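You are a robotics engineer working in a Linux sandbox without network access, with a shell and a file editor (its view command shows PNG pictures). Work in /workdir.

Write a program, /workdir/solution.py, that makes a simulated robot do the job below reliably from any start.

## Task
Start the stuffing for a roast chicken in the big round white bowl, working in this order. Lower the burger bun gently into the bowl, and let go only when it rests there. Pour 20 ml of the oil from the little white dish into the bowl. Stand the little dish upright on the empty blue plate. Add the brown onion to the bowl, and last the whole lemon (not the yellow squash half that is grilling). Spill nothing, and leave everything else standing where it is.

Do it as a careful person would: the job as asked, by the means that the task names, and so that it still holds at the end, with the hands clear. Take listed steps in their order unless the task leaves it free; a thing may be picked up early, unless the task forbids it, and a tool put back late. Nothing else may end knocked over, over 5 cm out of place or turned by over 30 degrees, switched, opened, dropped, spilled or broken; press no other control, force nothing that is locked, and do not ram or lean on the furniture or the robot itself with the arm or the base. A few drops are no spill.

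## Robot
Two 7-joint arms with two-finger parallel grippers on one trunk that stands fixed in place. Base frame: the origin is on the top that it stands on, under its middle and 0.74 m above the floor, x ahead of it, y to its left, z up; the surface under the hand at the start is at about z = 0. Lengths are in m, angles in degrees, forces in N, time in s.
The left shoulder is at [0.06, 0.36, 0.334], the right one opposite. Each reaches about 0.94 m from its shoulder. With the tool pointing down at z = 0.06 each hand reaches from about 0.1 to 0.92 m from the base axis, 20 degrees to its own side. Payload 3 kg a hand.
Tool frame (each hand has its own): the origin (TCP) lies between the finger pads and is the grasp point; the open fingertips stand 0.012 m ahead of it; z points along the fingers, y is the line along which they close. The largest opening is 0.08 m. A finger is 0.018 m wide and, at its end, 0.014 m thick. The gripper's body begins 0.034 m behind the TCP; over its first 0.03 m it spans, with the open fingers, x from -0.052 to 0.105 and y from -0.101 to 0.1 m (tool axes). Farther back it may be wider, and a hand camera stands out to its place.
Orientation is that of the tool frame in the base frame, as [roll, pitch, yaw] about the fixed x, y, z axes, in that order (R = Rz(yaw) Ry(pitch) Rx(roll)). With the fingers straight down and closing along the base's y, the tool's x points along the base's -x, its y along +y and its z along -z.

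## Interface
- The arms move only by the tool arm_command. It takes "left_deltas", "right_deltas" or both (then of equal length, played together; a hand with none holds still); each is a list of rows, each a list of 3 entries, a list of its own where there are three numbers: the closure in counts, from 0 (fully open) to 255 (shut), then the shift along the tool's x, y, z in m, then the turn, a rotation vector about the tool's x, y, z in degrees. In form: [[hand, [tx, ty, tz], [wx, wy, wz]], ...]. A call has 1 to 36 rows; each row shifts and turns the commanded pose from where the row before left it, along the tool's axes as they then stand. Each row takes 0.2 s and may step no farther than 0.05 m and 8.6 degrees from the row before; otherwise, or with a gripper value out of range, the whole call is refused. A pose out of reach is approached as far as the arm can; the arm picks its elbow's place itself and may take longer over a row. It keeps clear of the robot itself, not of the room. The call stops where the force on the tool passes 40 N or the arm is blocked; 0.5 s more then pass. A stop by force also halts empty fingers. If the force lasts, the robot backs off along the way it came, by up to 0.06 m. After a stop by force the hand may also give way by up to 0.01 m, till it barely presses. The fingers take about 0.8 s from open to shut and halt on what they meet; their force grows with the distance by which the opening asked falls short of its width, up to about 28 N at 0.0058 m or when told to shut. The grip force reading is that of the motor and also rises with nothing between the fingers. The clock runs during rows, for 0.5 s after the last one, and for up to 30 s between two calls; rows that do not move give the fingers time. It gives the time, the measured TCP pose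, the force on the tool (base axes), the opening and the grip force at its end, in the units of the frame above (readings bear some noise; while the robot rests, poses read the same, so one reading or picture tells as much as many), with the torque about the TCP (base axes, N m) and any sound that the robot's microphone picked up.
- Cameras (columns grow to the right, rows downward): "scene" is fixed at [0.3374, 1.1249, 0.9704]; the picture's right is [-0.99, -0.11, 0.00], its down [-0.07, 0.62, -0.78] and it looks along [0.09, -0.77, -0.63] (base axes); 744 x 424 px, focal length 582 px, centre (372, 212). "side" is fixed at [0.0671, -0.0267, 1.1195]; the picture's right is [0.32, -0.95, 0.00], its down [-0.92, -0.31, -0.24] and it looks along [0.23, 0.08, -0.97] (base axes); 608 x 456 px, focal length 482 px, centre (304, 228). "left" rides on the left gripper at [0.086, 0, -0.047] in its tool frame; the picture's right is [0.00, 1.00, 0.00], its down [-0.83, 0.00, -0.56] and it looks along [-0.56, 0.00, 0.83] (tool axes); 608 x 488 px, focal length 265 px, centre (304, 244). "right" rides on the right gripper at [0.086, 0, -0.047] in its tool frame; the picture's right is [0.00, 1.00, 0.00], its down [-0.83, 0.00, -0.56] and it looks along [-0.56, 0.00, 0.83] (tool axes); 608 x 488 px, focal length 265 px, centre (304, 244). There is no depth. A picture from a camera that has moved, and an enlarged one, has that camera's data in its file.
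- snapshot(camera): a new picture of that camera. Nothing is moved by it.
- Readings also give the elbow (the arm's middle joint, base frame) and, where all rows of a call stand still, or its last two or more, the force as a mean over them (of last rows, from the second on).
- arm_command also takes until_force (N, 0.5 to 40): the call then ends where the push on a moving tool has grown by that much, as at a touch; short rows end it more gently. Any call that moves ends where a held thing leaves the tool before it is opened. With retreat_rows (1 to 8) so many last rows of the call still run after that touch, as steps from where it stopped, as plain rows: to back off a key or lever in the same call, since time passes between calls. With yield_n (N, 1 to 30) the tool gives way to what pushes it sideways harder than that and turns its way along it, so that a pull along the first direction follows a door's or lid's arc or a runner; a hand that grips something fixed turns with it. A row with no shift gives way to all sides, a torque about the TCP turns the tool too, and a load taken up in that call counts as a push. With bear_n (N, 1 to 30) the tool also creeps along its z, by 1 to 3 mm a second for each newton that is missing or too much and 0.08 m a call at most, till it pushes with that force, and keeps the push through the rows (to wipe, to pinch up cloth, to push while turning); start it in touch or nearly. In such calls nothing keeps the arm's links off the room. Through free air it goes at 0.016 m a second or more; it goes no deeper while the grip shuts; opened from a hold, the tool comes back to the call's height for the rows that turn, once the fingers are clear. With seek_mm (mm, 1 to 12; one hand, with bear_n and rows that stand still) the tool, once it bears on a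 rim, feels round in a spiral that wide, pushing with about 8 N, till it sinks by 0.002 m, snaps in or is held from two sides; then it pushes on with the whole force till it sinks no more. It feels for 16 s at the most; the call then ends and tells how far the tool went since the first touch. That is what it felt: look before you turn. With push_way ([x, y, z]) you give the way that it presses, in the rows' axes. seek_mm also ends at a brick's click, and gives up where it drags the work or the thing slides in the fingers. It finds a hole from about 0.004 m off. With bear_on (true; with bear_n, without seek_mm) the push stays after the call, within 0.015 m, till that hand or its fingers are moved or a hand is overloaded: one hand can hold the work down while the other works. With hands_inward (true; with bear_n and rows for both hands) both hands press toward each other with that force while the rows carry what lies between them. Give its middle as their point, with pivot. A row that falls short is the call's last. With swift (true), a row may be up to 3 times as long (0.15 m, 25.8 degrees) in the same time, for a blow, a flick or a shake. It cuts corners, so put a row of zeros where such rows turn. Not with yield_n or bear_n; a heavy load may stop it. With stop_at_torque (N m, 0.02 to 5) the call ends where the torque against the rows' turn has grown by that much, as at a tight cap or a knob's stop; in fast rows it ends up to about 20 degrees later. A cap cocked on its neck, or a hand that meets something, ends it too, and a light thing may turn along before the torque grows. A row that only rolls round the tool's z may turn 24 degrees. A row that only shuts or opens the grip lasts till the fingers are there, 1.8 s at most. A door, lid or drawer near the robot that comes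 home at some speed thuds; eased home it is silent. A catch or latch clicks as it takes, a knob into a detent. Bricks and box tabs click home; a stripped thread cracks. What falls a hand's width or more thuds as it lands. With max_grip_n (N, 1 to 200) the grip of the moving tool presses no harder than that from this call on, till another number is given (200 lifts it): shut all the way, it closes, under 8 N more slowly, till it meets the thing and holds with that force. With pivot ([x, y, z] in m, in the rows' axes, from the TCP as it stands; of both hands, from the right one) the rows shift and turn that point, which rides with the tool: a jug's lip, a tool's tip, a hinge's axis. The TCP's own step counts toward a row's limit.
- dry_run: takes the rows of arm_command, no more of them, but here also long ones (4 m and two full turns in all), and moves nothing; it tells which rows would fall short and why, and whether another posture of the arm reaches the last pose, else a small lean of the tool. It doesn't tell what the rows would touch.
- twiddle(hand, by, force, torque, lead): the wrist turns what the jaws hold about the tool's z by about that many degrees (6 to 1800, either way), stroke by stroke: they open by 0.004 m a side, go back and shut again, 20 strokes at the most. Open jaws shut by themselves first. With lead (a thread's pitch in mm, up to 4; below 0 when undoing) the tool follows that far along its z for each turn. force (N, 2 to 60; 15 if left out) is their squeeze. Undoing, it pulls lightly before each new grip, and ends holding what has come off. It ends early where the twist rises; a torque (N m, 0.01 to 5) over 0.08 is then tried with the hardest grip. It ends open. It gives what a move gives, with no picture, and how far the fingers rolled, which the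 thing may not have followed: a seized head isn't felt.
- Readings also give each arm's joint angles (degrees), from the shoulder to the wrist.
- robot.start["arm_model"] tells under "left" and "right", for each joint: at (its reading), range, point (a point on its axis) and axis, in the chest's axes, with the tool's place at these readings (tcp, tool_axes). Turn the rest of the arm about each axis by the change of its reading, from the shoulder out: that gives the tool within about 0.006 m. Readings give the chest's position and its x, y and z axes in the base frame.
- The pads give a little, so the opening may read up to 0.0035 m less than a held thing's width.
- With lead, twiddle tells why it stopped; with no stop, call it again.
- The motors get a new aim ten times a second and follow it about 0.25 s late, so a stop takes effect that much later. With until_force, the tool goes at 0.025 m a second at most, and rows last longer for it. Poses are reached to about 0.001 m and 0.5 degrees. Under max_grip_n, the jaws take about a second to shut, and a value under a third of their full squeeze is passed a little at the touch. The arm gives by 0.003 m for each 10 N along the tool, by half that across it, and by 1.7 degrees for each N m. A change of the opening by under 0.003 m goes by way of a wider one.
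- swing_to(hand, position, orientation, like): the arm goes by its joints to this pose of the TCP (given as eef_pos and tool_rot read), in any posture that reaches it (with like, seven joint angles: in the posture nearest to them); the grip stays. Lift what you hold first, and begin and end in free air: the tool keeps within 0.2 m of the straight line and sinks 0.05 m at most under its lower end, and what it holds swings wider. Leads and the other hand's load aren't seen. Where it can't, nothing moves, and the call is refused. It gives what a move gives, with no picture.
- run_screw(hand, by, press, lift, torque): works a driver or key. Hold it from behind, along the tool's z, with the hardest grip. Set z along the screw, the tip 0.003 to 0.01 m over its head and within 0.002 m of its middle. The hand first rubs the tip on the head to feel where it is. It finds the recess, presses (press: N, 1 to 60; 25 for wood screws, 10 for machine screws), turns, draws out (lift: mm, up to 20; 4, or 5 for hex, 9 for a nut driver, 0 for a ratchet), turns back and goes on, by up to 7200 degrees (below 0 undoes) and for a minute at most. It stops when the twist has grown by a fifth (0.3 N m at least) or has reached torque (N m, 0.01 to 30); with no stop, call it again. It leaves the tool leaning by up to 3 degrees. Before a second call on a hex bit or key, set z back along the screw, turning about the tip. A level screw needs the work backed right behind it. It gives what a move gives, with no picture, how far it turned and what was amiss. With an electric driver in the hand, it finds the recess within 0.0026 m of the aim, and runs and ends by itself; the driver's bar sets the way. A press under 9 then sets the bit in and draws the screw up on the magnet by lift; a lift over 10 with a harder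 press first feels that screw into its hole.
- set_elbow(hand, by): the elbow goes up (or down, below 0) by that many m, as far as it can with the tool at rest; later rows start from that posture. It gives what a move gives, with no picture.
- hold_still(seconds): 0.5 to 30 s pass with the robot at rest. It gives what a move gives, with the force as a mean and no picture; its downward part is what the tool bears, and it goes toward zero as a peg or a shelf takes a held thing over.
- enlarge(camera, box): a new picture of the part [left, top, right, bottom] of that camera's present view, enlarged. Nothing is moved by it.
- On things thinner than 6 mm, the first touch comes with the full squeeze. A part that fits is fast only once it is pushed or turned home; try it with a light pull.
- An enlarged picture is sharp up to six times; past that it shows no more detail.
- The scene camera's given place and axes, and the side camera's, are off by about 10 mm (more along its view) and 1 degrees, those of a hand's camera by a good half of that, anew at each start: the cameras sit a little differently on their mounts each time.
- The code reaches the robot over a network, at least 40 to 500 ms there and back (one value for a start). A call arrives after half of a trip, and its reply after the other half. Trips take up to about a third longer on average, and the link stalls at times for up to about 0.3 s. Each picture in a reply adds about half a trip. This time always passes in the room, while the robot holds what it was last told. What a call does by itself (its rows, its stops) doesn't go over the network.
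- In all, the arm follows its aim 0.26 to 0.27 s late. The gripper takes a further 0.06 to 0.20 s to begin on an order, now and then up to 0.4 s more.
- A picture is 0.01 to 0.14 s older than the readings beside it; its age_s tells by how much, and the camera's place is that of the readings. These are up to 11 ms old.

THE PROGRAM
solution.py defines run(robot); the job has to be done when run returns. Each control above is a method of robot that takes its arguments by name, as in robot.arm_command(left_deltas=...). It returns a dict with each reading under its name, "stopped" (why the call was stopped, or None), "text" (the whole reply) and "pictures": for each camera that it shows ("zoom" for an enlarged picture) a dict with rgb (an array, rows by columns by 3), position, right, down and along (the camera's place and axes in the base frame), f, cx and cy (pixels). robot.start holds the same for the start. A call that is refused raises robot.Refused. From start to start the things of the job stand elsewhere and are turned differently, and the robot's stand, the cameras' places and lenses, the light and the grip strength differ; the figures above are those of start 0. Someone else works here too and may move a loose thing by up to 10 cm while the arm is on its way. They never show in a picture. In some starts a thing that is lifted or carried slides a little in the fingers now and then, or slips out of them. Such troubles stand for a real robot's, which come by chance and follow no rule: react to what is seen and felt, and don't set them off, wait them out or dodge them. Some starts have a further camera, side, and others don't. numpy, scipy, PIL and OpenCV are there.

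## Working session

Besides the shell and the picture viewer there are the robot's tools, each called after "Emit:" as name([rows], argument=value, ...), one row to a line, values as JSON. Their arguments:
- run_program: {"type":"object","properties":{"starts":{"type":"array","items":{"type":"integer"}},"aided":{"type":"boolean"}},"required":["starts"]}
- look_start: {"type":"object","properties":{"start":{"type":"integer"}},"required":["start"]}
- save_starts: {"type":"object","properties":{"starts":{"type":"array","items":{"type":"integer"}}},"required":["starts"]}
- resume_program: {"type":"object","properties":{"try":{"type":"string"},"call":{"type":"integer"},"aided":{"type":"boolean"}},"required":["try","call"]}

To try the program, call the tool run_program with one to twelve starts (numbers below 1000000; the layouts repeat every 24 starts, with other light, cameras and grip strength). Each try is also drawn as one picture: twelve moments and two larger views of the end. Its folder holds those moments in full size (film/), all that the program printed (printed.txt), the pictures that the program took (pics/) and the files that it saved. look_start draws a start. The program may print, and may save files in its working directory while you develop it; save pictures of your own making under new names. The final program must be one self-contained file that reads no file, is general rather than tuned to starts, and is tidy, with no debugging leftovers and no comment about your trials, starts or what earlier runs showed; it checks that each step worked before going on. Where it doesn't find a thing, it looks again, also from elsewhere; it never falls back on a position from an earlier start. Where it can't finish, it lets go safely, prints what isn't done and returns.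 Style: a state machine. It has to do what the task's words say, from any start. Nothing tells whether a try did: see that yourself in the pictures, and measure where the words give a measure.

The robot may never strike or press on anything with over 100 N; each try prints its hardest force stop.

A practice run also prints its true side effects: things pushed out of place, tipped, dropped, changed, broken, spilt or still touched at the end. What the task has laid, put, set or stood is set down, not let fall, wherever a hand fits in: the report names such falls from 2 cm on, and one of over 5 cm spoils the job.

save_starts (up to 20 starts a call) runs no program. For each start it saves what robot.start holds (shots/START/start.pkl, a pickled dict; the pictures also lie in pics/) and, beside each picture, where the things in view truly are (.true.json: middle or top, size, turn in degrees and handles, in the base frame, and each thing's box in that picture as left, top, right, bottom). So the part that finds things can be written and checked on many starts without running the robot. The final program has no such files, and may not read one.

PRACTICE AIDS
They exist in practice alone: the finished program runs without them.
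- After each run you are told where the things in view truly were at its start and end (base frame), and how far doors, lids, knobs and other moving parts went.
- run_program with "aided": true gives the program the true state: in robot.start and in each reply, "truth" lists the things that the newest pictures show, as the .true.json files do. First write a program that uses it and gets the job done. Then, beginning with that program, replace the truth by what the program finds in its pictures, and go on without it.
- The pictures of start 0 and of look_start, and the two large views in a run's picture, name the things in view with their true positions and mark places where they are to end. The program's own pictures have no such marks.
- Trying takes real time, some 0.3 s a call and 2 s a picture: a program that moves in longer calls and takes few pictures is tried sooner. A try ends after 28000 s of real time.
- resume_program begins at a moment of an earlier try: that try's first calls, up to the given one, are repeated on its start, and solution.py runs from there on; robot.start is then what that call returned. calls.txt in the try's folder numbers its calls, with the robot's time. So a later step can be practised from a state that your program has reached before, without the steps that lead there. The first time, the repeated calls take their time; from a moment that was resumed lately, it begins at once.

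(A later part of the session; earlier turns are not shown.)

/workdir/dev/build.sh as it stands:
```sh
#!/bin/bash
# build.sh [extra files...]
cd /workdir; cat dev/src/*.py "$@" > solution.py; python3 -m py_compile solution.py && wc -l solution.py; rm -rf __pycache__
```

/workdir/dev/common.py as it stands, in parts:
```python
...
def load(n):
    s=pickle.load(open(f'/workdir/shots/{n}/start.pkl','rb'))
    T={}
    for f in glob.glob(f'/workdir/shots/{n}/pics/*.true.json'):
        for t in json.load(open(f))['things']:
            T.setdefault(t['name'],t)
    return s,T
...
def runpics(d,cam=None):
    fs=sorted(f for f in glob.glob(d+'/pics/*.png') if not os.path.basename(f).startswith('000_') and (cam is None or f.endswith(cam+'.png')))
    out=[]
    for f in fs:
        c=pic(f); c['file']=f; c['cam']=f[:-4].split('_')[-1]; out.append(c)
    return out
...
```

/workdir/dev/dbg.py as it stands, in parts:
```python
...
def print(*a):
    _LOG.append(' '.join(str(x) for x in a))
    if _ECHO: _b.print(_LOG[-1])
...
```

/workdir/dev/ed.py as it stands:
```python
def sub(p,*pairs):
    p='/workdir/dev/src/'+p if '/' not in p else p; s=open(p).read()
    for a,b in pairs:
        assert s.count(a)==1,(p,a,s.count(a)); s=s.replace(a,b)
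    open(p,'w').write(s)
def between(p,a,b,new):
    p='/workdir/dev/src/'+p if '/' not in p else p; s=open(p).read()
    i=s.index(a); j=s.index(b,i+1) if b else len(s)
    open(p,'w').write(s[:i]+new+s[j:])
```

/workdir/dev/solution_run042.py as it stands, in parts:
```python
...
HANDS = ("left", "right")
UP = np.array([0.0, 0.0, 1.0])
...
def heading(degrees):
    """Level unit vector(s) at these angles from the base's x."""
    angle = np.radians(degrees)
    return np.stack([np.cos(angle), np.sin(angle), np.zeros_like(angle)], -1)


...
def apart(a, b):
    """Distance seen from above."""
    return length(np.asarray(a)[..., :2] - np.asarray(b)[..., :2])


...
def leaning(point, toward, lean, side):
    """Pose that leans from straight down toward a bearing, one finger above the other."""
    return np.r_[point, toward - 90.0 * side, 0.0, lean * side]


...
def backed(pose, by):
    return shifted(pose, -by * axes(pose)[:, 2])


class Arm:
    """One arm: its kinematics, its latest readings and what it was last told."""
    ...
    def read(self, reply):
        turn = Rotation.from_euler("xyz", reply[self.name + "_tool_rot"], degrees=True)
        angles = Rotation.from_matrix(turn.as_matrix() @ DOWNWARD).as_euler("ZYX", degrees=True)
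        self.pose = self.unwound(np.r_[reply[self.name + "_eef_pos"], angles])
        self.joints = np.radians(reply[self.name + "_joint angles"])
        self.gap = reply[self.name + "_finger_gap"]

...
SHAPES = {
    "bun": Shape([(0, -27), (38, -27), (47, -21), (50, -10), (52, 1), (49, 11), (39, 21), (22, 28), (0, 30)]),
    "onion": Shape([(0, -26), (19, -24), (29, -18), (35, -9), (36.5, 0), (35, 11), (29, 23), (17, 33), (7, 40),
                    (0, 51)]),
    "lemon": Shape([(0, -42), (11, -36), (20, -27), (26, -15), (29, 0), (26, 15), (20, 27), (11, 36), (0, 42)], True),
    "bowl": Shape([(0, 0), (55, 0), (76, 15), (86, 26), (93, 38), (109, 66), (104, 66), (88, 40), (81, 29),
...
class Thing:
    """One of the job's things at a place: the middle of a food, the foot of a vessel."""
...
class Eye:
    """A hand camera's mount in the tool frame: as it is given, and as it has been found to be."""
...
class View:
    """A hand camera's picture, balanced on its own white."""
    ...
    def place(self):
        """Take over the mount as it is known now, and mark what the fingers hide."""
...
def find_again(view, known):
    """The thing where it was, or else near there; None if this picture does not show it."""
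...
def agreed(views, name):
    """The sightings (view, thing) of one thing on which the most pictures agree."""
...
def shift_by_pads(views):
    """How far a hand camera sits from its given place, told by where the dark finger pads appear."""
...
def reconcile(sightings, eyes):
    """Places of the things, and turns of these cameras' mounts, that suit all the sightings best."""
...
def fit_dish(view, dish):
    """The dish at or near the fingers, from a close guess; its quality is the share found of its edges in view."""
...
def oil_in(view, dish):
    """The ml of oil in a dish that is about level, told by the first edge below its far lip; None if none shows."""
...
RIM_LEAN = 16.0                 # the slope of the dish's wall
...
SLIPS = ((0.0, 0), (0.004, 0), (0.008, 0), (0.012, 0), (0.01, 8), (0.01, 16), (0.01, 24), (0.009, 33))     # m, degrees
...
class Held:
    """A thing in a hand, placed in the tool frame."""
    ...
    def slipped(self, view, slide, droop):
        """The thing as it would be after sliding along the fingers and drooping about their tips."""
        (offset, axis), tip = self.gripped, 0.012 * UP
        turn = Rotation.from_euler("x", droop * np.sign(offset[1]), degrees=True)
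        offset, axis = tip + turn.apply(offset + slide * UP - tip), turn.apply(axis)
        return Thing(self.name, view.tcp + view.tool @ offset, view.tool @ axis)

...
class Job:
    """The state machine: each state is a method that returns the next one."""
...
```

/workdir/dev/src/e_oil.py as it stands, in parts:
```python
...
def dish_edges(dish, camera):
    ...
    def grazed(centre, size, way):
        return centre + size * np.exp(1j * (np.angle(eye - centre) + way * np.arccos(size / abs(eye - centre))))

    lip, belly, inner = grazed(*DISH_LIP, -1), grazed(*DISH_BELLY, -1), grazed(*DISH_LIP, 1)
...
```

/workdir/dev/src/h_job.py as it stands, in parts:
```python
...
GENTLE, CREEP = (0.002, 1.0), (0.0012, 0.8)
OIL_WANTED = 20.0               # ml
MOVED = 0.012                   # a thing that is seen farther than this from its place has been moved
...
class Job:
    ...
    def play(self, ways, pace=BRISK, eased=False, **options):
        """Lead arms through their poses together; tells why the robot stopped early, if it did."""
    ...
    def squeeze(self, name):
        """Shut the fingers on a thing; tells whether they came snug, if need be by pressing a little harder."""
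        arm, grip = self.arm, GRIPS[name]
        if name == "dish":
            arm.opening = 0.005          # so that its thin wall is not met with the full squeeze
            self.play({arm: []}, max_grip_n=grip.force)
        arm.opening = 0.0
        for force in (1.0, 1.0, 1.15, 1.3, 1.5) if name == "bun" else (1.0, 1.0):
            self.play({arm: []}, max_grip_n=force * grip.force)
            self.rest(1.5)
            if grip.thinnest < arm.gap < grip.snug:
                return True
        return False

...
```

```bash
cd /workdir && cat dev/oilcases.py; ls dev
```

```text
exec(open('/workdir/dev/lib.py').read())
import pickle
def oilcases(pattern):
    out=[]
    for d in sorted(glob.glob(pattern)):
        try: C=pickle.load(open(d+'/cases.pkl','rb'))
        except FileNotFoundError: continue
        P=runpics(d); used=set()
        for c in C:
            e=nominal_eye(); e.__dict__.update(c['eye'])
            for i,p in enumerate(P):
                if p['cam']!=c['hand'] or i in used: continue
                given=np.array([p[k] for k in('right','down','along')]); tool=Rotation.from_matrix(given.T@e.given_frame).as_matrix()
                if length(np.array(p['position'])-tool@e.given_place-c['tcp'])<2e-4 and (not used or i>max(used)):
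                    used.add(i); c=dict(c,pic=p,view=View(p,e,c['gap']),dir=d); out.append(c); break
    return out
def grip_thing(c):
    v=c['view']; o,a=c['gripped']; return Thing('dish',v.tcp+v.tool@o,v.tool@a)
def crop(c,im,k=3):
    v=c['view']; u=v.pixels(grip_thing(c).at+.02*UP); x0,y0=int(u[0]-135)*k,int(u[1]-95)*k
    im=cv2.copyMakeBorder(im,600,600,600,600,cv2.BORDER_CONSTANT)
    return im[y0+600:y0+600+200*k,x0+600:x0+600+270*k]
base.py
build.sh
common.py
dbg.py
det.pkl
dishpics.py
e_oil_old.py
ed.py
exp_bun.py
exp_dish.py
exp_dish2.py
exp_dish3.py
exp_dish4.py
exp_dish5.py
exp_dish6.py
exp_dish7.py
exp_faults.py
exp_hand.py
exp_pour.py
exp_pour2.py
exp_yield.py
f1.txt
f2.txt
fake.py
hist.py
kin.py
lib.py
mount.pkl
oilcases.py
padcases.pkl
probe_survey.py
sheet_scene0.png
sheet_scene1.png
sheet_side0.png
sheet_side1.png
slides.py
solution_run042.py
src
src_bak_ctx4
src_bak_ctx7
src_bak_ctx8
t1.py
t2.py
t3.py
t4.py
t5.py
t6.py
t7.py
t8.py
t_cal.py
t_oil.py
t_oil2.py
t_oil3.py
t_oil4.py
t_pads.py
t_pads2.py
t_watch.py
tile.py
v.png
v1.png
world_25.pkl
world_26.pkl
world_28.pkl
world_31.pkl
world_32.pkl
world_33.pkl
world_36.pkl
world_37.pkl
world_40.pkl
world_41.pkl
world_49.pkl
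world_55.pkl
world_57.pkl
world_63.pkl
world_65.pkl
```

```bash
cd /workdir; cat dev/lib.py; cat > dev/measure.py <<'EOF'
# offline: oil in the dish before and after the pour, from the pictures a clean run took
exec(open('/workdir/dev/lib.py').read())
import pickle,sys,warnings
warnings.simplefilter('ignore')
for d in sorted(glob.glob(sys.argv[1])):
    k=d.split('start')[-1]; st=pickle.load(open(f'/workdir/shots/{k}/start.pkl','rb'))
    arms={n:Arm(st,n) for n in HANDS}; eyes={n:Eye(st['pictures'][n],arms[n].pose) for n in HANDS}
    P=[p for p in runpics(d) if p['cam'] in HANDS and not os.path.basename(p['file']).startswith('000')]
    V={n:[View(p,eyes[n],.08) for p in P[:12] if p['cam']==n] for n in HANDS}
    for n in HANDS: eyes[n].shift+=shift_by_pads(V[n])
    V=sum(V.values(),[])
    for v in V: v.place()
    found=reconcile({n:s for n in SHAPES if (s:=agreed(V,n))},list(eyes.values()))
    out=[]
    for p in P[12:]:
        v=View(p,eyes[p['cam']],.02); num=os.path.basename(p['file'])[:3]
        if apart(v.tcp,found['dish'].at)<.09 and v.tcp[2]<.16:
            s=find_again(v,found['dish'])
            if s: out.append(f"{num}:standing {oil_in(v,s) or -1:.1f}/{oil_in(v,fit_dish(v,s)) or -1:.1f}"); continue
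        v=View(p,eyes[p['cam']],.004); best=None
        for side in(-1,1):
            g=backed(leaning(.0178*UP-.0376*heading(0.),0.,RIM_LEAN,side),.012); h=Held(Thing('dish',np.zeros(3)),g)
            for s in SLIPS:
                f=fit_dish(v,h.slipped(v,*s))
                if best is None or f.quality>best.quality: best=f
        if best.quality>.68:
            t=np.degrees(np.arccos(best.axis[2])); o=oil_in(v,best) if t<8 else None
            out.append(f"{num}:z{((best.at+.015*best.axis-v.tcp)@v.tool)[2]*1e3:.0f} t{t:.0f}"+(f" {o:.1f}ml" if o else ''))
    print(k,' | '.join(out),flush=True)
EOF
time python3 dev/measure.py '/workdir/runs/042_*'
```

```text
import sys,glob; sys.path.insert(0,'/workdir/dev')
from common import *
load_=load; pic_=pic; save_=save; tile_=tile
exec(''.join(open(f).read() for f in sorted(glob.glob('/workdir/dev/src/*.py'))))
TN={'bun':'burger bun','onion':'onion','lemon':'lemon','bowl':'white vegetable bowl','dish':'white oil dish','plate':'blue meat plate'}
CAM=np.array([[0,1,0],[-0.8259,0,-0.5638],[-0.5638,0,0.8259]])
class FakeArm:
    def __init__(s,c,gap=0.08):
        F=np.array([c['right'],c['down'],c['along']]); R=F.T@CAM
        s.pose=np.r_[c['position']-R@[0.086,0,-0.047],Rotation.from_matrix(R@DOWNWARD).as_euler('ZYX',degrees=True)]; s.gap=gap
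def truth(n):
    s,T=load_(n%24); G={k:np.array(T[v]['centre']) for k,v in TN.items() if v in T}
    for k in ('bowl','dish','plate'):
        if k in G: G[k][2]=0
    G['onion'][2]=.026
    return G,T
np.set_printoptions(precision=4,suppress=True,linewidth=180)
def nominal_eye():
    s,_=load_(0); return Eye(s['pictures']['right'],Arm(s,'right').pose)
def survey_views(d,n=12):
    P=runpics(d)[:n]; V=[]; E={h:nominal_eye() for h in HANDS}
    for h in HANDS:
        Q=[View(p,E[h],.08) for p in P if p['cam']==h]; E[h].shift=shift_by_pads(Q)
        for v in Q: v.place()
        V+=Q
    S={k:agreed(V,k) for k in SHAPES}; S={k:v for k,v in S.items() if v}
    things=reconcile(S,list(E.values()))
    for v in V: v.place()
    return V,E,things,S
def heightmap(C,G=None,T=None):
    H=np.where(C.solid.any(2),(C.solid*np.arange(1,C.CELLS[2]+1)).max(2)*.01+.015,0)
    im=cv2.applyColorMap((H/.32*255).clip(0,255).astype(np.uint8),cv2.COLORMAP_TURBO)[:,:,::-1].copy(); im[H==0]=235
    im=cv2.resize(im,None,fx=4,fy=4,interpolation=cv2.INTER_NEAREST)
    px=lambda p:(int(((p[1]-C.CORNER[1])/.01+.5)*4),int(((p[0]-C.CORNER[0])/.01+.5)*4))
    for k,g in (G or {}).items(): cv2.circle(im,px(g),int(SHAPES[k].radius*400),(0,0,0),1)
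    for k,t in (T or {}).items():
        if 'size' in t and k not in TN.values() and 'foot_top_z' in t: cv2.putText(im,'%d'%(100*t['foot_top_z'][1]),px(t['centre']),0,.4,(255,0,255)); cv2.circle(im,px(t['centre']),2,(255,0,255),-1)
    return im
300 076:standing 33.4/37.7 | 079:standing 33.4/34.1 | 087:z25 t0 42.8ml | 093:z24 t0 32.7ml | 096:z23 t0 32.3ml | 100:z26 t27 | 106:z23 t0 11.5ml | 111:z24 t0 11.5ml | 114:z25 t1 13.7ml
325 082:standing 33.7/37.7 | 085:standing 33.7/35.2 | 093:z25 t0 38.2ml | 099:z26 t2 33.0ml | 102:z26 t2 32.7ml | 106:z26 t27 | 112:z26 t0 11.2ml | 117:z26 t0 11.2ml | 120:z26 t0 11.2ml
350 086:standing 36.5/36.9 | 089:standing 36.1/34.1 | 096:z24 t1 33.0ml | 101:z24 t0 33.0ml | 105:z24 t1 33.0ml | 108:z27 t25 | 115:z26 t1 16.5ml | 120:z25 t0 14.0ml | 123:z26 t2 16.5ml
375 081:standing 34.5/36.9 | 084:standing 34.5/32.7 | 092:z23 t1 36.5ml | 098:z24 t0 33.0ml | 101:z24 t0 33.0ml | 105:z26 t26 | 111:z24 t0 12.6ml | 116:z23 t0 12.6ml | 119:z26 t1 15.8ml
400 082:standing 34.1/37.3 | 085:standing 34.1/34.5 | 093:z25 t1 38.6ml | 099:z26 t1 35.6ml | 102:z24 t1 32.7ml | 106:z26 t26 | 112:z24 t0 13.2ml | 117:z24 t0 13.2ml | 120:z24 t0 13.2ml
425 076:standing 35.6/36.5 | 079:standing 34.8/34.5 | 087:z26 t0 28.7ml | 092:z29 t2 33.0ml | 095:z29 t1 33.0ml | 099:z29 t26 | 105:z29 t0 11.8ml | 110:z29 t0 12.3ml | 113:z29 t0 12.3ml
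450 053:z25 t40 | 078:standing 33.7/37.7 | 081:standing 33.7/35.2 | 089:z26 t1 39.8ml | 095:z30 t3 33.4ml | 098:z30 t3 33.0ml | 102:z33 t26 | 109:z30 t1 12.1ml | 114:z44 t20 | 117:z44 t20
475 081:standing 34.8/37.7 | 084:standing 33.7/36.1 | 092:z24 t0 37.3ml | 097:z24 t0 33.7ml | 100:z24 t0 33.4ml | 104:z27 t27 | 110:z27 t1 15.1ml | 115:z27 t0 15.1ml | 118:z27 t0 14.7ml
500 137:standing 34.8/38.6 | 141:standing 35.6/35.2 | 148:z26 t1 30.5ml | 153:z23 t1 33.0ml | 157:z26 t3 38.2ml | 160:z26 t26 | 166:z25 t1 15.8ml | 171:z23 t1 12.6ml | 174:z23 t1 12.6ml
525 080:standing 35.6/34.1 | 083:standing 35.6/33.7 | 091:z24 t1 32.7ml | 096:z24 t0 32.7ml | 099:z24 t0 32.7ml | 103:z24 t26 | 109:z24 t0 11.8ml | 114:z24 t1 11.5ml | 117:z24 t1 11.5ml
550 078:standing 34.5/36.1 | 081:standing 34.8/36.1 | 089:z27 t0 40.3ml | 095:z24 t1 36.5ml | 098:z24 t1 36.5ml | 102:z26 t26 | 108:z24 t0 13.4ml | 113:z25 t1 13.7ml | 116:z25 t1 13.7ml
575 083:standing 35.2/36.1 | 086:standing 34.5/34.5 | 094:z27 t2 33.0ml | 100:z28 t1 32.3ml | 103:z26 t0 31.9ml | 107:z27 t26 | 114:z26 t1 10.9ml | 119:z26 t0 10.9ml | 122:z26 t0 11.2ml
real	5m24.100s
user	5m22.546s
sys	0m1.337s
```

```bash
cd /workdir && python3 - <<'EOF'
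exec(open('/workdir/dev/ed.py').read())
sub('e_oil.py',
('''        return centre + size * np.exp(1j * (np.angle(eye - centre) + way * np.arccos(size / abs(eye - centre))))
''','''        aside = np.arccos(np.minimum(size / abs(eye - centre), 1.0))
        return centre + size * np.exp(1j * (np.angle(eye - centre) + way * aside))
'''))
EOF
cat > dev/exp_bunonly.py <<'EOF'

_ns=Job.next_step
def _ns2(self):
    if self.todo[0]!='bun' or self.setbacks>=2: return None
    return _ns(self)
_ns2.__name__='next_step'; Job.next_step=_ns2
EOF
dev/build.sh dev/dbg.py dev/exp_bunonly.py; sed -n 20,100p runs/042_start500/calls.txt | tr '\n' ';'; echo; ls runs/042_start500/pics/*.png | sed -n 17,40p | tr '\n' ' '
for d in runs/035_* runs/038_* runs/039_* runs/032_*; do echo $d $(awk '/== pick/{n++} /== carry|== lay_bun/{exit} n>=1 && /hold/ && /gap [0-5][0-9]\./{for(i=1;i<=NF;i++) if($i=="gap") printf "%s ", $(i+1)}' $d/log.txt); done
```

```text
1511 solution.py
20 30.8 s swing_to;21 36.3 s swing_to;22 37.4 s hold_still;23 37.5 s snapshot;24 38.0 s dry_run;25 42.7 s arm_command;26 43.8 s hold_still;27 43.9 s snapshot;28 46.1 s arm_command;29 47.2 s hold_still;30 47.3 s snapshot;31 50.4 s arm_command;32 54.0 s arm_command;33 56.1 s hold_still;34 57.0 s arm_command;35 59.1 s hold_still;36 60.0 s arm_command;37 62.1 s hold_still;38 62.9 s arm_command;39 65.0 s hold_still;40 66.4 s arm_command;41 68.5 s hold_still;42 69.6 s hold_still;43 70.6 s arm_command;44 74.1 s arm_command;45 76.7 s arm_command;46 80.2 s swing_to;47 83.5 s swing_to;48 87.0 s swing_to;49 88.2 s arm_command;50 89.3 s arm_command;51 89.4 s snapshot;52 89.6 s snapshot;53 92.5 s arm_command;54 92.6 s snapshot;55 92.9 s snapshot;56 95.8 s arm_command;57 95.9 s snapshot;58 96.1 s snapshot;59 98.5 s arm_command;60 98.6 s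 snapshot;61 98.8 s snapshot;62 103.9 s arm_command;63 104.0 s snapshot;64 104.3 s snapshot;65 107.6 s arm_command;66 107.7 s snapshot;67 107.9 s snapshot;68 119.6 s swing_to;69 125.3 s swing_to;70 126.5 s hold_still;71 126.6 s snapshot;72 127.2 s dry_run;73 132.2 s arm_command;74 133.3 s hold_still;75 133.4 s snapshot;76 135.6 s arm_command;77 136.7 s hold_still;78 136.9 s snapshot;79 140.0 s arm_command;80 143.4 s arm_command;81 145.6 s hold_still;82 146.4 s arm_command;83 148.6 s hold_still;84 152.0 s arm_command;85 152.2 s dry_run;86 156.8 s arm_command;87 157.9 s hold_still;88 158.0 s snapshot;89 160.2 s arm_command;90 161.3 s hold_still;91 161.4 s snapshot;92 169.4 s arm_command;93 175.7 s arm_command;94 178.8 s hold_still;95 180.1 s arm_command;96 181.5 s arm_command;97 182.8 s arm_command;98 184.2 s arm_command;99 189.0 s arm_command;100 190.8 s arm_command;
runs/042_start500/pics/028_right.png runs/042_start500/pics/033_right.png runs/042_start500/pics/036_right.png runs/042_start500/pics/064_left.png runs/042_start500/pics/065_right.png runs/042_start500/pics/068_left.png runs/042_start500/pics/069_right.png runs/042_start500/pics/071_left.png runs/042_start500/pics/072_right.png runs/042_start500/pics/075_left.png runs/042_start500/pics/076_right.png runs/042_start500/pics/079_left.png runs/042_start500/pics/080_right.png runs/042_start500/pics/082_left.png runs/042_start500/pics/083_right.png runs/042_start500/pics/089_right.png runs/042_start500/pics/094_right.png runs/042_start500/pics/097_right.png runs/042_start500/pics/109_right.png runs/042_start500/pics/113_right.png runs/042_start500/pics/127_right.png runs/042_start500/pics/133_left.png runs/042_start500/pics/137_left.png runs/042_start500/pics/141_left.png runs/035_start100 25.4/2.5
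runs/035_start125 28.6/2.6 28.0/1.8 24.7/2.1
runs/035_start150 30.6/1.8 26.1/2.3 19.9/2.7
runs/035_start175 26.7/2.4 26.5/1.6 20.9/2.4
runs/035_start200 27.2/2.3 27.1/2.1 24.6/2.2
runs/035_start225 25.2/2.1
runs/035_start250 23.0/2.1
runs/035_start275 29.4/1.7 22.4/2.4
runs/038_start100 28.6/2.1 24.7/2.9
runs/038_start13 30.1/1.9 24.6/2.1
runs/038_start19 29.6/1.9 26.2/1.9 20.8/3.0
runs/038_start22 30.2/1.7 26.5/2.2 20.9/2.5
runs/038_start3 26.5/2.4 26.7/2.1 18.7/2.8
runs/038_start8 31.7/1.4 26.0/2.0 26.0/1.8 22.8/2.2
runs/039_start100 25.6/2.5
runs/039_start11 26.1/3.2 25.9/1.8
runs/039_start13 30.6/1.9 26.0/2.4 22.4/2.3
runs/039_start16 30.7/0.8 27.9/1.8 27.9/2.3 23.3/2.6
runs/039_start21 28.4/1.8 20.5/2.5
runs/039_start5 30.2/1.8 26.3/2.0 26.2/1.9 21.9/2.4
runs/032_start17 29.2/1.7 26.1/1.7 21.1/2.7
runs/032_start18 25.1/2.7
runs/032_start19 29.6/1.9 26.2/2.4 20.6/3.2
runs/032_start20 28.2/2.1 24.8/1.9
runs/032_start21 28.4/1.9 20.8/2.2
runs/032_start22 30.1/1.9 26.4/1.8 21.0/2.5
runs/032_start23 24.8/1.8
```

Emit:
run_program(starts=[500], aided=true)

```text
start 500: the program ran to its end; ended at 190 s after 102 calls; force stops 0; side effects: none; picture: runs/044_start500/film.png
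truly, at the start (base frame, m): burger bun middle [0.32, 0.078, 0.138]; white vegetable bowl middle [0.518, -0.262, 0.033], turned -154.0 degrees; white oil dish middle [0.261, -0.28, 0.015], turned 117.0 degrees; blue meat plate middle [0.58, 0.06, 0.013], turned -90.0 degrees; onion middle [0.246, 0.271, 0.039], turned 19.0 degrees; lemon middle [0.299, -0.125, 0.029]; lid middle [0.65, -0.58, 0.282], turned -70.0 degrees; yellow squash half middle [0.487, 0.33, 0.209], turned -90.0 degrees; olive oil bottle middle [0.65, -0.58, 0.144], turned -70.0 degrees; pepper mill middle [0.67, -0.5, 0.09], turned -90.0 degrees; salt shaker middle [0.58, -0.49, 0.044], turned -90.0 degrees; thick chicken breast middle [0.558, 0.435, 0.216]; dial middle [0.5, -0.58, 0.048], turned to 0.0 degrees (shut 0.0, open 355.0); barbecue sauce bottle middle [0.38, -0.59, 0.098], turned -10.0 degrees; kitchen timer middle [0.5, -0.58, 0.017], turned -90.0 degrees; drink can middle [0.32, 0.08, 0.058], turned -90.0 degrees
truly, at the end (base frame, m): burger bun middle [0.511, -0.295, 0.036]; white vegetable bowl middle [0.518, -0.262, 0.033], turned -154.0 degrees; white oil dish middle [0.261, -0.28, 0.015], turned 117.0 degrees; blue meat plate middle [0.58, 0.06, 0.013], turned -90.0 degrees; onion middle [0.246, 0.271, 0.039], turned 19.0 degrees; lemon middle [0.299, -0.125, 0.029]; salt shaker middle [0.58, -0.49, 0.044], turned -90.0 degrees; lid middle [0.65, -0.58, 0.282], turned -70.0 degrees; pepper mill middle [0.67, -0.5, 0.09], turned -90.0 degrees; dial middle [0.5, -0.58, 0.048], turned to 0.0 degrees (shut 0.0, open 355.0); barbecue sauce bottle middle [0.38, -0.59, 0.098], turned -10.0 degrees; olive oil bottle middle [0.65, -0.58, 0.144], turned -70.0 degrees; kitchen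 timer middle [0.5, -0.58, 0.017], turned -90.0 degrees; chicken strip middle [0.548, 0.558, 0.206]; thick chicken breast middle [0.558, 0.435, 0.216]; cast iron grate middle [0.565, 0.532, 0.193], turned -85.0 degrees
truly, parts that move: dial turns from 0 (shut) to 355 (open) degrees: 0 at the start, 0 to 0 on the way, 0 at the end; barbecue sauce bottle flip lid turns from 0 (shut) to 150 (open) degrees: -0 at the start, -0 to -0 on the way, -0 at the end
Not done: the oil is not poured; the dish is not on the plate; the onion is not in the bowl; the lemon is not in the bowl setbacks 1
```

```bash
cd /workdir && dev/build.sh >/dev/null; grep -v '^    #[0-9]* [0-9]*s swin' runs/044_start500/log.txt | cut -c1-150 | sed -n 8,85p; sed -n '/== pick/,/== carry/p' runs/039_start16/log.txt | head -28 | cut -c1-130
```

```text
    #17 20s arm_ l (643,51,460) gap 80.0/0.2 F[1.0, 0.6, -0.4] J(30,20,-3,73,1,87,-150)  
== pick #19 t=20 todo=['bun']
    #22 36s hold r (320,78,460) gap 80.0/0.0 F[0.0, 0.14, -0.22] J(53,4,7,92,0,104,0)  
   look bun #23 at(319,78,140) q1.00 err(-1,0,2) 
   plan right best 0.08 took 0.08 end (350,52,143) (50,0,78)
    #25 41s arm_ r (432,-17,165) gap 67.9/0.1 F[0.2, 1.0, -0.7] J(30,33,-9,113,62,99,-62)  
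    #26 42s hold r (432,-17,165) gap 67.9/0.0 F[-0.09, 0.16, 0.08] J(30,33,-9,113,62,99,-62)  
   look bun #27 at(320,79,140) q1.00 err(0,1,2) 
    #28 44s arm_ r (389,21,154) gap 67.9/0.0 F[0.4, -0.6, -0.9] J(33,31,-6,118,67,93,-63)  
    #29 46s hold r (389,21,155) gap 67.9/0.0 F[0.05, 0.17, 0.17] J(33,31,-6,118,67,93,-63)  
   look bun #30 at(320,79,140) q1.00 err(0,1,2) 
    #31 49s arm_ r (350,53,143) gap 67.9/0.1 F[-0.4, -0.1, -0.7] J(37,31,-5,121,71,89,-64)  
    #32 52s arm_ r (351,52,142) gap 35.9/1.8 F[0.07, 0.04, -0.02] J(37,31,-5,121,70,89,-64)  
    #33 54s hold r (351,52,142) gap 31.8/2.0 F[0.31, -0.17, 0.05] J(37,31,-5,121,71,89,-64)  
    #34 55s arm_ r (351,52,142) gap 31.6/1.8 F[0.27, -0.3, -0.14] J(37,31,-5,121,71,89,-64)  
    #35 57s hold r (351,52,142) gap 31.6/1.7 F[0.1, 0.21, 0.0] J(37,31,-5,121,71,89,-64)  
    #36 58s arm_ r (351,52,142) gap 31.6/1.7 F[0.28, -0.18, -0.03] J(37,31,-5,121,71,89,-64)  
    #37 60s hold r (351,52,142) gap 31.6/1.4 F[-0.05, 0.08, -0.01] J(37,31,-5,121,71,89,-64)  
    #38 61s arm_ r (351,52,142) gap 31.6/1.4 F[-0.07, -0.02, -0.06] J(37,31,-5,121,71,89,-64)  
    #39 63s hold r (351,52,142) gap 31.6/1.3 F[0.03, -0.09, -0.1] J(37,31,-5,121,71,89,-64)  
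    #40 64s arm_ r (351,52,142) gap 29.3/1.6 F[0.01, 0.04, 0.17] J(37,31,-5,121,71,89,-64)  
    #41 67s hold r (351,52,142) gap 28.0/2.0 F[0.0, 0.05, 0.08] J(37,31,-5,121,71,89,-64)  
pick: the fingers did not shut snugly on the bun
== recover #41 t=67 todo=['bun']
    #42 68s hold r (351,52,142) gap 27.7/1.4 F[-0.01, -0.12, 0.01] J(37,31,-5,121,71,89,-64)  
    #43 69s arm_ r (351,52,142) gap 43.4/0.0 F[-0.25, -0.1, 0.09] J(37,31,-5,121,71,89,-64)  
    #44 72s arm_ r (381,27,211) gap 43.4/0.1 F[0.5, 1.1, 0.2] J(34,24,-6,121,66,94,-58)  
    #45 75s arm_ r (382,27,460) gap 43.4/0.1 F[0.4, -0.5, 0.2] J(43,-11,6,112,1,79,-1)  
== survey #48 t=85 todo=['bun']
    #49 86s arm_ l (620,210,460) gap 80.0/0.0 F[0.4, -0.1, 0.5] J(13,20,3,70,0,110,0)  
    #50 88s arm_ l (650,202,461) gap 80.0/0.1 F[0.5, 0.0, 0.6] J(15,33,4,50,-7,120,-11)  
    #53 91s arm_ l (470,-49,458) gap 80.0/0.1 F[-0.4, 0.3, 0.8] J(38,29,15,58,-11,123,-8)  
    #56 94s arm_ l (415,157,459) gap 80.0/0.2 F[-0.7, 0.0, -0.2] J(24,-5,9,103,-6,115,-10)  
    #59 97s arm_ l (469,397,459) gap 80.0/0.0 F[0.0, -0.1, 0.5] J(7,-4,-8,103,-6,115,-9)  
    #62 102s arm_ l (710,360,481) gap 80.0/0.0 F[1.0, -0.6, -0.7] J(12,15,-14,79,4,83,-179)  
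    #65 106s arm_ l (670,36,459) gap 80.0/0.2 F[-0.2, 0.1, 0.3] J(29,24,0,69,-2,84,-161)  
== pick #67 t=106 todo=['bun']
    #70 125s hold r (319,77,460) gap 79.7/0.0 F[-0.09, 0.03, -0.22] J(52,4,8,92,0,104,0)  
   look bun #71 at(318,77,139) q1.00 err(-1,-1,1) 
   plan right best 0.19 took 0.19 end (332,39,142) (20,0,78)
    #73 130s arm_ r (369,-64,166) gap 68.9/0.0 F[-0.1, -0.4, 0.5] J(38,14,-20,147,86,83,-70)  
    #74 131s hold r (369,-64,166) gap 68.9/0.0 F[-0.06, 0.19, 0.11] J(38,14,-20,147,86,83,-70)  
   look bun #75 at(319,77,140) q0.94 err(0,-1,2) 
    #76 134s arm_ r (349,-8,153) gap 68.9/0.0 F[-0.2, -0.3, 0.4] J(42,16,-14,146,95,80,-71)  
    #77 135s hold r (349,-8,153) gap 68.9/0.1 F[-0.02, -0.13, -0.09] J(42,16,-14,146,95,80,-71)  
   look bun #78 at(318,78,140) q1.00 err(-1,0,2) 
    #79 138s arm_ r (332,41,142) gap 68.9/0.0 F[0.2, 0.5, -0.9] J(47,19,-12,143,102,78,-71)  
    #80 142s arm_ r (332,41,142) gap 33.0/1.6 F[0.05, -0.09, 0.1] J(47,19,-12,143,102,78,-71)  
    #81 144s hold r (332,41,142) gap 27.4/1.7 F[0.06, -0.18, 0.03] J(47,19,-12,143,102,78,-71)  
    #82 144s arm_ r (332,41,142) gap 27.5/1.9 F[0.16, -0.17, -0.07] J(47,19,-12,143,102,78,-71)  
    #83 146s hold r (332,41,142) gap 22.2/2.8 F[0.21, -0.11, -0.12] J(47,19,-12,143,102,78,-71)  
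    #84 150s arm_ r (333,41,222) gap 22.1/2.0 F[0.0, 0.1, -1.0] J(47,6,-12,147,98,73,-62)  
      truth bun (320,78,138)->(321,77,209)  inhand(-1,-5,40)
== carry #84 t=150 todo=['bun']
   plan right best 0.03 took 0.03 end (506,-319,71) (-10,0,30)
    #86 155s arm_ r (508,-311,220) gap 22.1/2.7 F[0.1, 0.3, -0.2] J(20,2,-34,143,70,69,-51)  
      truth bun (321,77,209)->(514,-280,196)  inhand(0,-5,40)
    #87 156s hold r (508,-311,220) gap 22.1/2.3 F[0.12, -0.24, -0.87] J(20,2,-33,143,70,69,-51)  
   look bowl #88 at(517,-262,0) q0.81 err(-1,0,0) 
    #89 158s arm_ r (507,-316,134) gap 22.1/2.5 F[-0.3, 0.6, -1.0] J(24,15,-35,142,78,66,-61)  
      truth bun (514,-280,196)->(513,-287,108)  inhand(-1,-4,40)
    #90 159s hold r (507,-316,135) gap 22.1/2.3 F[0.12, 0.26, -0.68] J(24,15,-35,142,78,66,-61)  
   look bowl #91 at(515,-262,0) q0.67 err(-3,0,0) 
== lay_bun #91 t=159 todo=['bun']
    #92 168s arm_ r (507,-317,94) gap 22.1/2.5 F[-0.3, 0.4, -0.1] J(24,21,-33,140,80,63,-64)  
      truth bun (513,-287,108)->(513,-289,65)  inhand(-1,-4,40)
    #93 174s arm_ r (507,-319,72) gap 22.1/1.8 F[-0.2, 0.2, 0.7] J(35,20,-34,142,75,42,-53)  
      truth bun (513,-289,65)->(512,-294,45)  inhand(-1,9,37)
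    #94 177s hold r (507,-319,72) gap 22.1/2.4 F[0.06, -0.18, 0.38] J(35,20,-34,142,75,42,-54)  
    #95 178s arm_ r (507,-316,74) gap 29.1/0.5 F[0.6, -0.7, 0.4] J(36,20,-34,142,74,42,-53)  
      TRUTH bun (512,-294,45)->(512,-290,45)  
    #96 180s arm_ r (508,-313,76) gap 36.2/0.4 F[0.3, -0.5, -0.7] J(36,20,-34,142,74,42,-52)  
    #97 180s arm_ r (508,-311,77) gap 43.0/0.2 F[-0.5, -0.5, 0.1] J(36,19,-34,142,74,42,-52)  
    #98 182s arm_ r (509,-308,79) gap 50.2/0.1 F[-0.7, -0.5, -0.4] J(36,19,-34,142,74,41,-51)  
    #99 187s arm_ r (505,-328,114) gap 50.1/0.0 F[1.3, -0.8, -0.4] J(36,12,-38,144,65,42,-46)  
      TRUTH bun (512,-290,45)->(511,-295,36)  
    #100 188s arm_ r (494,-393,226) gap 50.1/0.0 F[-0.2, -0.6, 0.0] J(30,-11,-43,146,32,48,-25)  
== inspect #100 t=188 todo=['bun']
== pick #19 t=19 todo=['bun']
    #20 29s swin l (503,520,500) gap 80.0/0.0 F[0.6, 0.2, -0.9] J(-19,-15,-2,110,4,86,-107)  
    #21 35s swin r (341,167,460) gap 79.8/0.1 F[0.3, 0.2, 0.0] J(61,24,1,64,0,112,0)  
    #22 36s hold r (341,167,460) gap 79.8/0.1 F[0.04, -0.39, 0.13] J(61,24,1,64,0,112,0)  
   look bun #23 at(319,179,139) q1.00 err(-1,1,1) 
   FAKE bun (32,31,0)
   plan right best 0.06 took 0.06 end (365,171,142) (20,0,78)
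    #25 41s arm_ r (400,72,165) gap 68.1/0.1 F[0.0, 0.4, -0.1] J(37,23,-4,131,98,75,-64)  
    #26 42s hold r (400,72,165) gap 68.1/0.1 F[-0.02, -0.18, 0.16] J(37,23,-4,131,98,75,-64)  
   look bun #27 at(323,188,138) q0.88 err(3,10,0) MOVED(-28,-22,-1)
== pick #27 t=42 todo=['bun']
    #28 46s arm_ r (403,74,462) gap 68.1/0.1 F[-0.5, 0.7, -0.2] J(43,-2,8,101,0,80,31)  
    #29 48s swin r (345,177,460) gap 68.1/0.1 F[0.3, 0.6, 0.5] J(61,27,1,59,0,114,0)  
    #30 49s hold r (345,177,459) gap 68.1/0.1 F[0.21, 0.15, -0.18] J(61,27,1,59,0,114,0)  
   look bun #31 at(321,181,139) q1.00 err(1,3,1) 
   plan right best 0.06 took 0.06 end (353,154,142) (50,0,78)
    #33 55s arm_ r (434,84,166) gap 68.1/0.1 F[-0.1, -0.3, 0.3] J(29,38,1,104,67,92,-54)  
    #34 56s hold r (434,84,166) gap 68.1/0.1 F[-0.33, 0.3, 0.07] J(29,38,1,104,67,92,-54)  
   look bun #35 at(320,180,140) q1.00 err(0,2,2) 
    #36 58s arm_ r (391,122,154) gap 68.1/0.2 F[0.2, 0.3, 0.0] J(33,38,4,107,70,86,-55)  
    #37 60s hold r (391,121,154) gap 68.1/0.1 F[0.0, -0.06, 0.19] J(32,38,4,107,70,86,-55)  
   look bun #38 at(319,180,140) q1.00 err(-1,2,2) 
    #39 63s arm_ r (350,155,142) gap 68.1/0.0 F[-0.6, 0.9, -0.4] J(35,38,7,109,73,82,-56)  
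    #40 66s arm_ r (351,155,142) gap 37.9/2.1 F[0.01, 0.04, -0.05] J(35,38,7,109,73,82,-56)  
    #41 68s hold r (351,155,142) gap 30.7/0.8 F[-0.01, -0.15, -0.16] J(35,38,7,109,73,82,-56)  
    #42 69s arm_ r (351,155,142) gap 27.9/2.4 F[0.14, 0.01, -0.04] J(35,38,7,109,73,82,-56)  
    #43 71s hold r (351,155,142) gap 27.9/1.8 F[0.01, -0.11, -0.11] J(35,38,7,109,73,82,-56)  
    #44 72s arm_ r (351,155,142) gap 27.9/2.4 F[0.16, 0.27, -0.01] J(35,38,7,109,73,82,-56)  
```

```bash
cd /workdir && python3 - <<'EOF'
exec(open('/workdir/dev/ed.py').read())
sub('h_job.py',
('''        for force in (1.0, 1.0, 1.15, 1.3, 1.5) if name == "bun" else (1.0, 1.0):
            self.play({arm: []}, max_grip_n=force * grip.force)
''','''        for share in SOFT_SQUEEZES if name == "bun" else (1.0, 1.0):
            self.play({arm: []}, max_grip_n=share * grip.force)
'''),
('''OIL_WANTED = 20.0 ''','''SOFT_SQUEEZES = (1.0, 1.0, 1.15, 1.3, 1.5, 1.5, 1.5, 1.65)          # shares of the grip's force, tried in turn
OIL_WANTED = 20.0 '''))
EOF
dev/build.sh dev/dbg.py dev/exp_bunonly.py
```

```text
1512 solution.py
```

Emit:
run_program(starts=[500], aided=true)

```text
start 500: the program ran to its end; ended at 125 s after 66 calls; force stops 0; side effects: none; picture: runs/045_start500/film.png
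truly, at the start (base frame, m): burger bun middle [0.32, 0.078, 0.138]; white vegetable bowl middle [0.518, -0.262, 0.033], turned -154.0 degrees; white oil dish middle [0.261, -0.28, 0.015], turned 117.0 degrees; blue meat plate middle [0.58, 0.06, 0.013], turned -90.0 degrees; onion middle [0.246, 0.271, 0.039], turned 19.0 degrees; lemon middle [0.299, -0.125, 0.029]; lid middle [0.65, -0.58, 0.282], turned -70.0 degrees; yellow squash half middle [0.487, 0.33, 0.209], turned -90.0 degrees; olive oil bottle middle [0.65, -0.58, 0.144], turned -70.0 degrees; pepper mill middle [0.67, -0.5, 0.09], turned -90.0 degrees; salt shaker middle [0.58, -0.49, 0.044], turned -90.0 degrees; thick chicken breast middle [0.558, 0.435, 0.216]; dial middle [0.5, -0.58, 0.048], turned to 0.0 degrees (shut 0.0, open 355.0); barbecue sauce bottle middle [0.38, -0.59, 0.098], turned -10.0 degrees; kitchen timer middle [0.5, -0.58, 0.017], turned -90.0 degrees; drink can middle [0.32, 0.08, 0.058], turned -90.0 degrees
truly, at the end (base frame, m): burger bun middle [0.545, -0.267, 0.034]; white vegetable bowl middle [0.518, -0.262, 0.033], turned -154.0 degrees; white oil dish middle [0.261, -0.28, 0.015], turned 117.0 degrees; blue meat plate middle [0.58, 0.06, 0.013], turned -90.0 degrees; onion middle [0.246, 0.271, 0.039], turned 19.0 degrees; lemon middle [0.299, -0.125, 0.029]; pepper mill middle [0.67, -0.5, 0.09], turned -90.0 degrees; salt shaker middle [0.58, -0.49, 0.044], turned -90.0 degrees; lid middle [0.65, -0.58, 0.282], turned -70.0 degrees; thick chicken breast middle [0.558, 0.435, 0.216]; olive oil bottle middle [0.65, -0.58, 0.144], turned -70.0 degrees; cast iron grate middle [0.565, 0.532, 0.193], turned -85.0 degrees; flat chicken breast middle [0.566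, 0.641, 0.21]; yellow squash half middle [0.487, 0.33, 0.209], turned -90.0 degrees; dial middle [0.5, -0.58, 0.048], turned to 0.0 degrees (shut 0.0, open 355.0); gas grill middle [0.565, 0.532, 0.103], turned -85.0 degrees
truly, parts that move: dial turns from 0 (shut) to 355 (open) degrees: 0 at the start, 0 to 0 on the way, 0 at the end; barbecue sauce bottle flip lid turns from 0 (shut) to 150 (open) degrees: -0 at the start, -0 to -0 on the way, -0 at the end
Not done: the oil is not poured; the dish is not on the plate; the onion is not in the bowl; the lemon is not in the bowl setbacks 0
```

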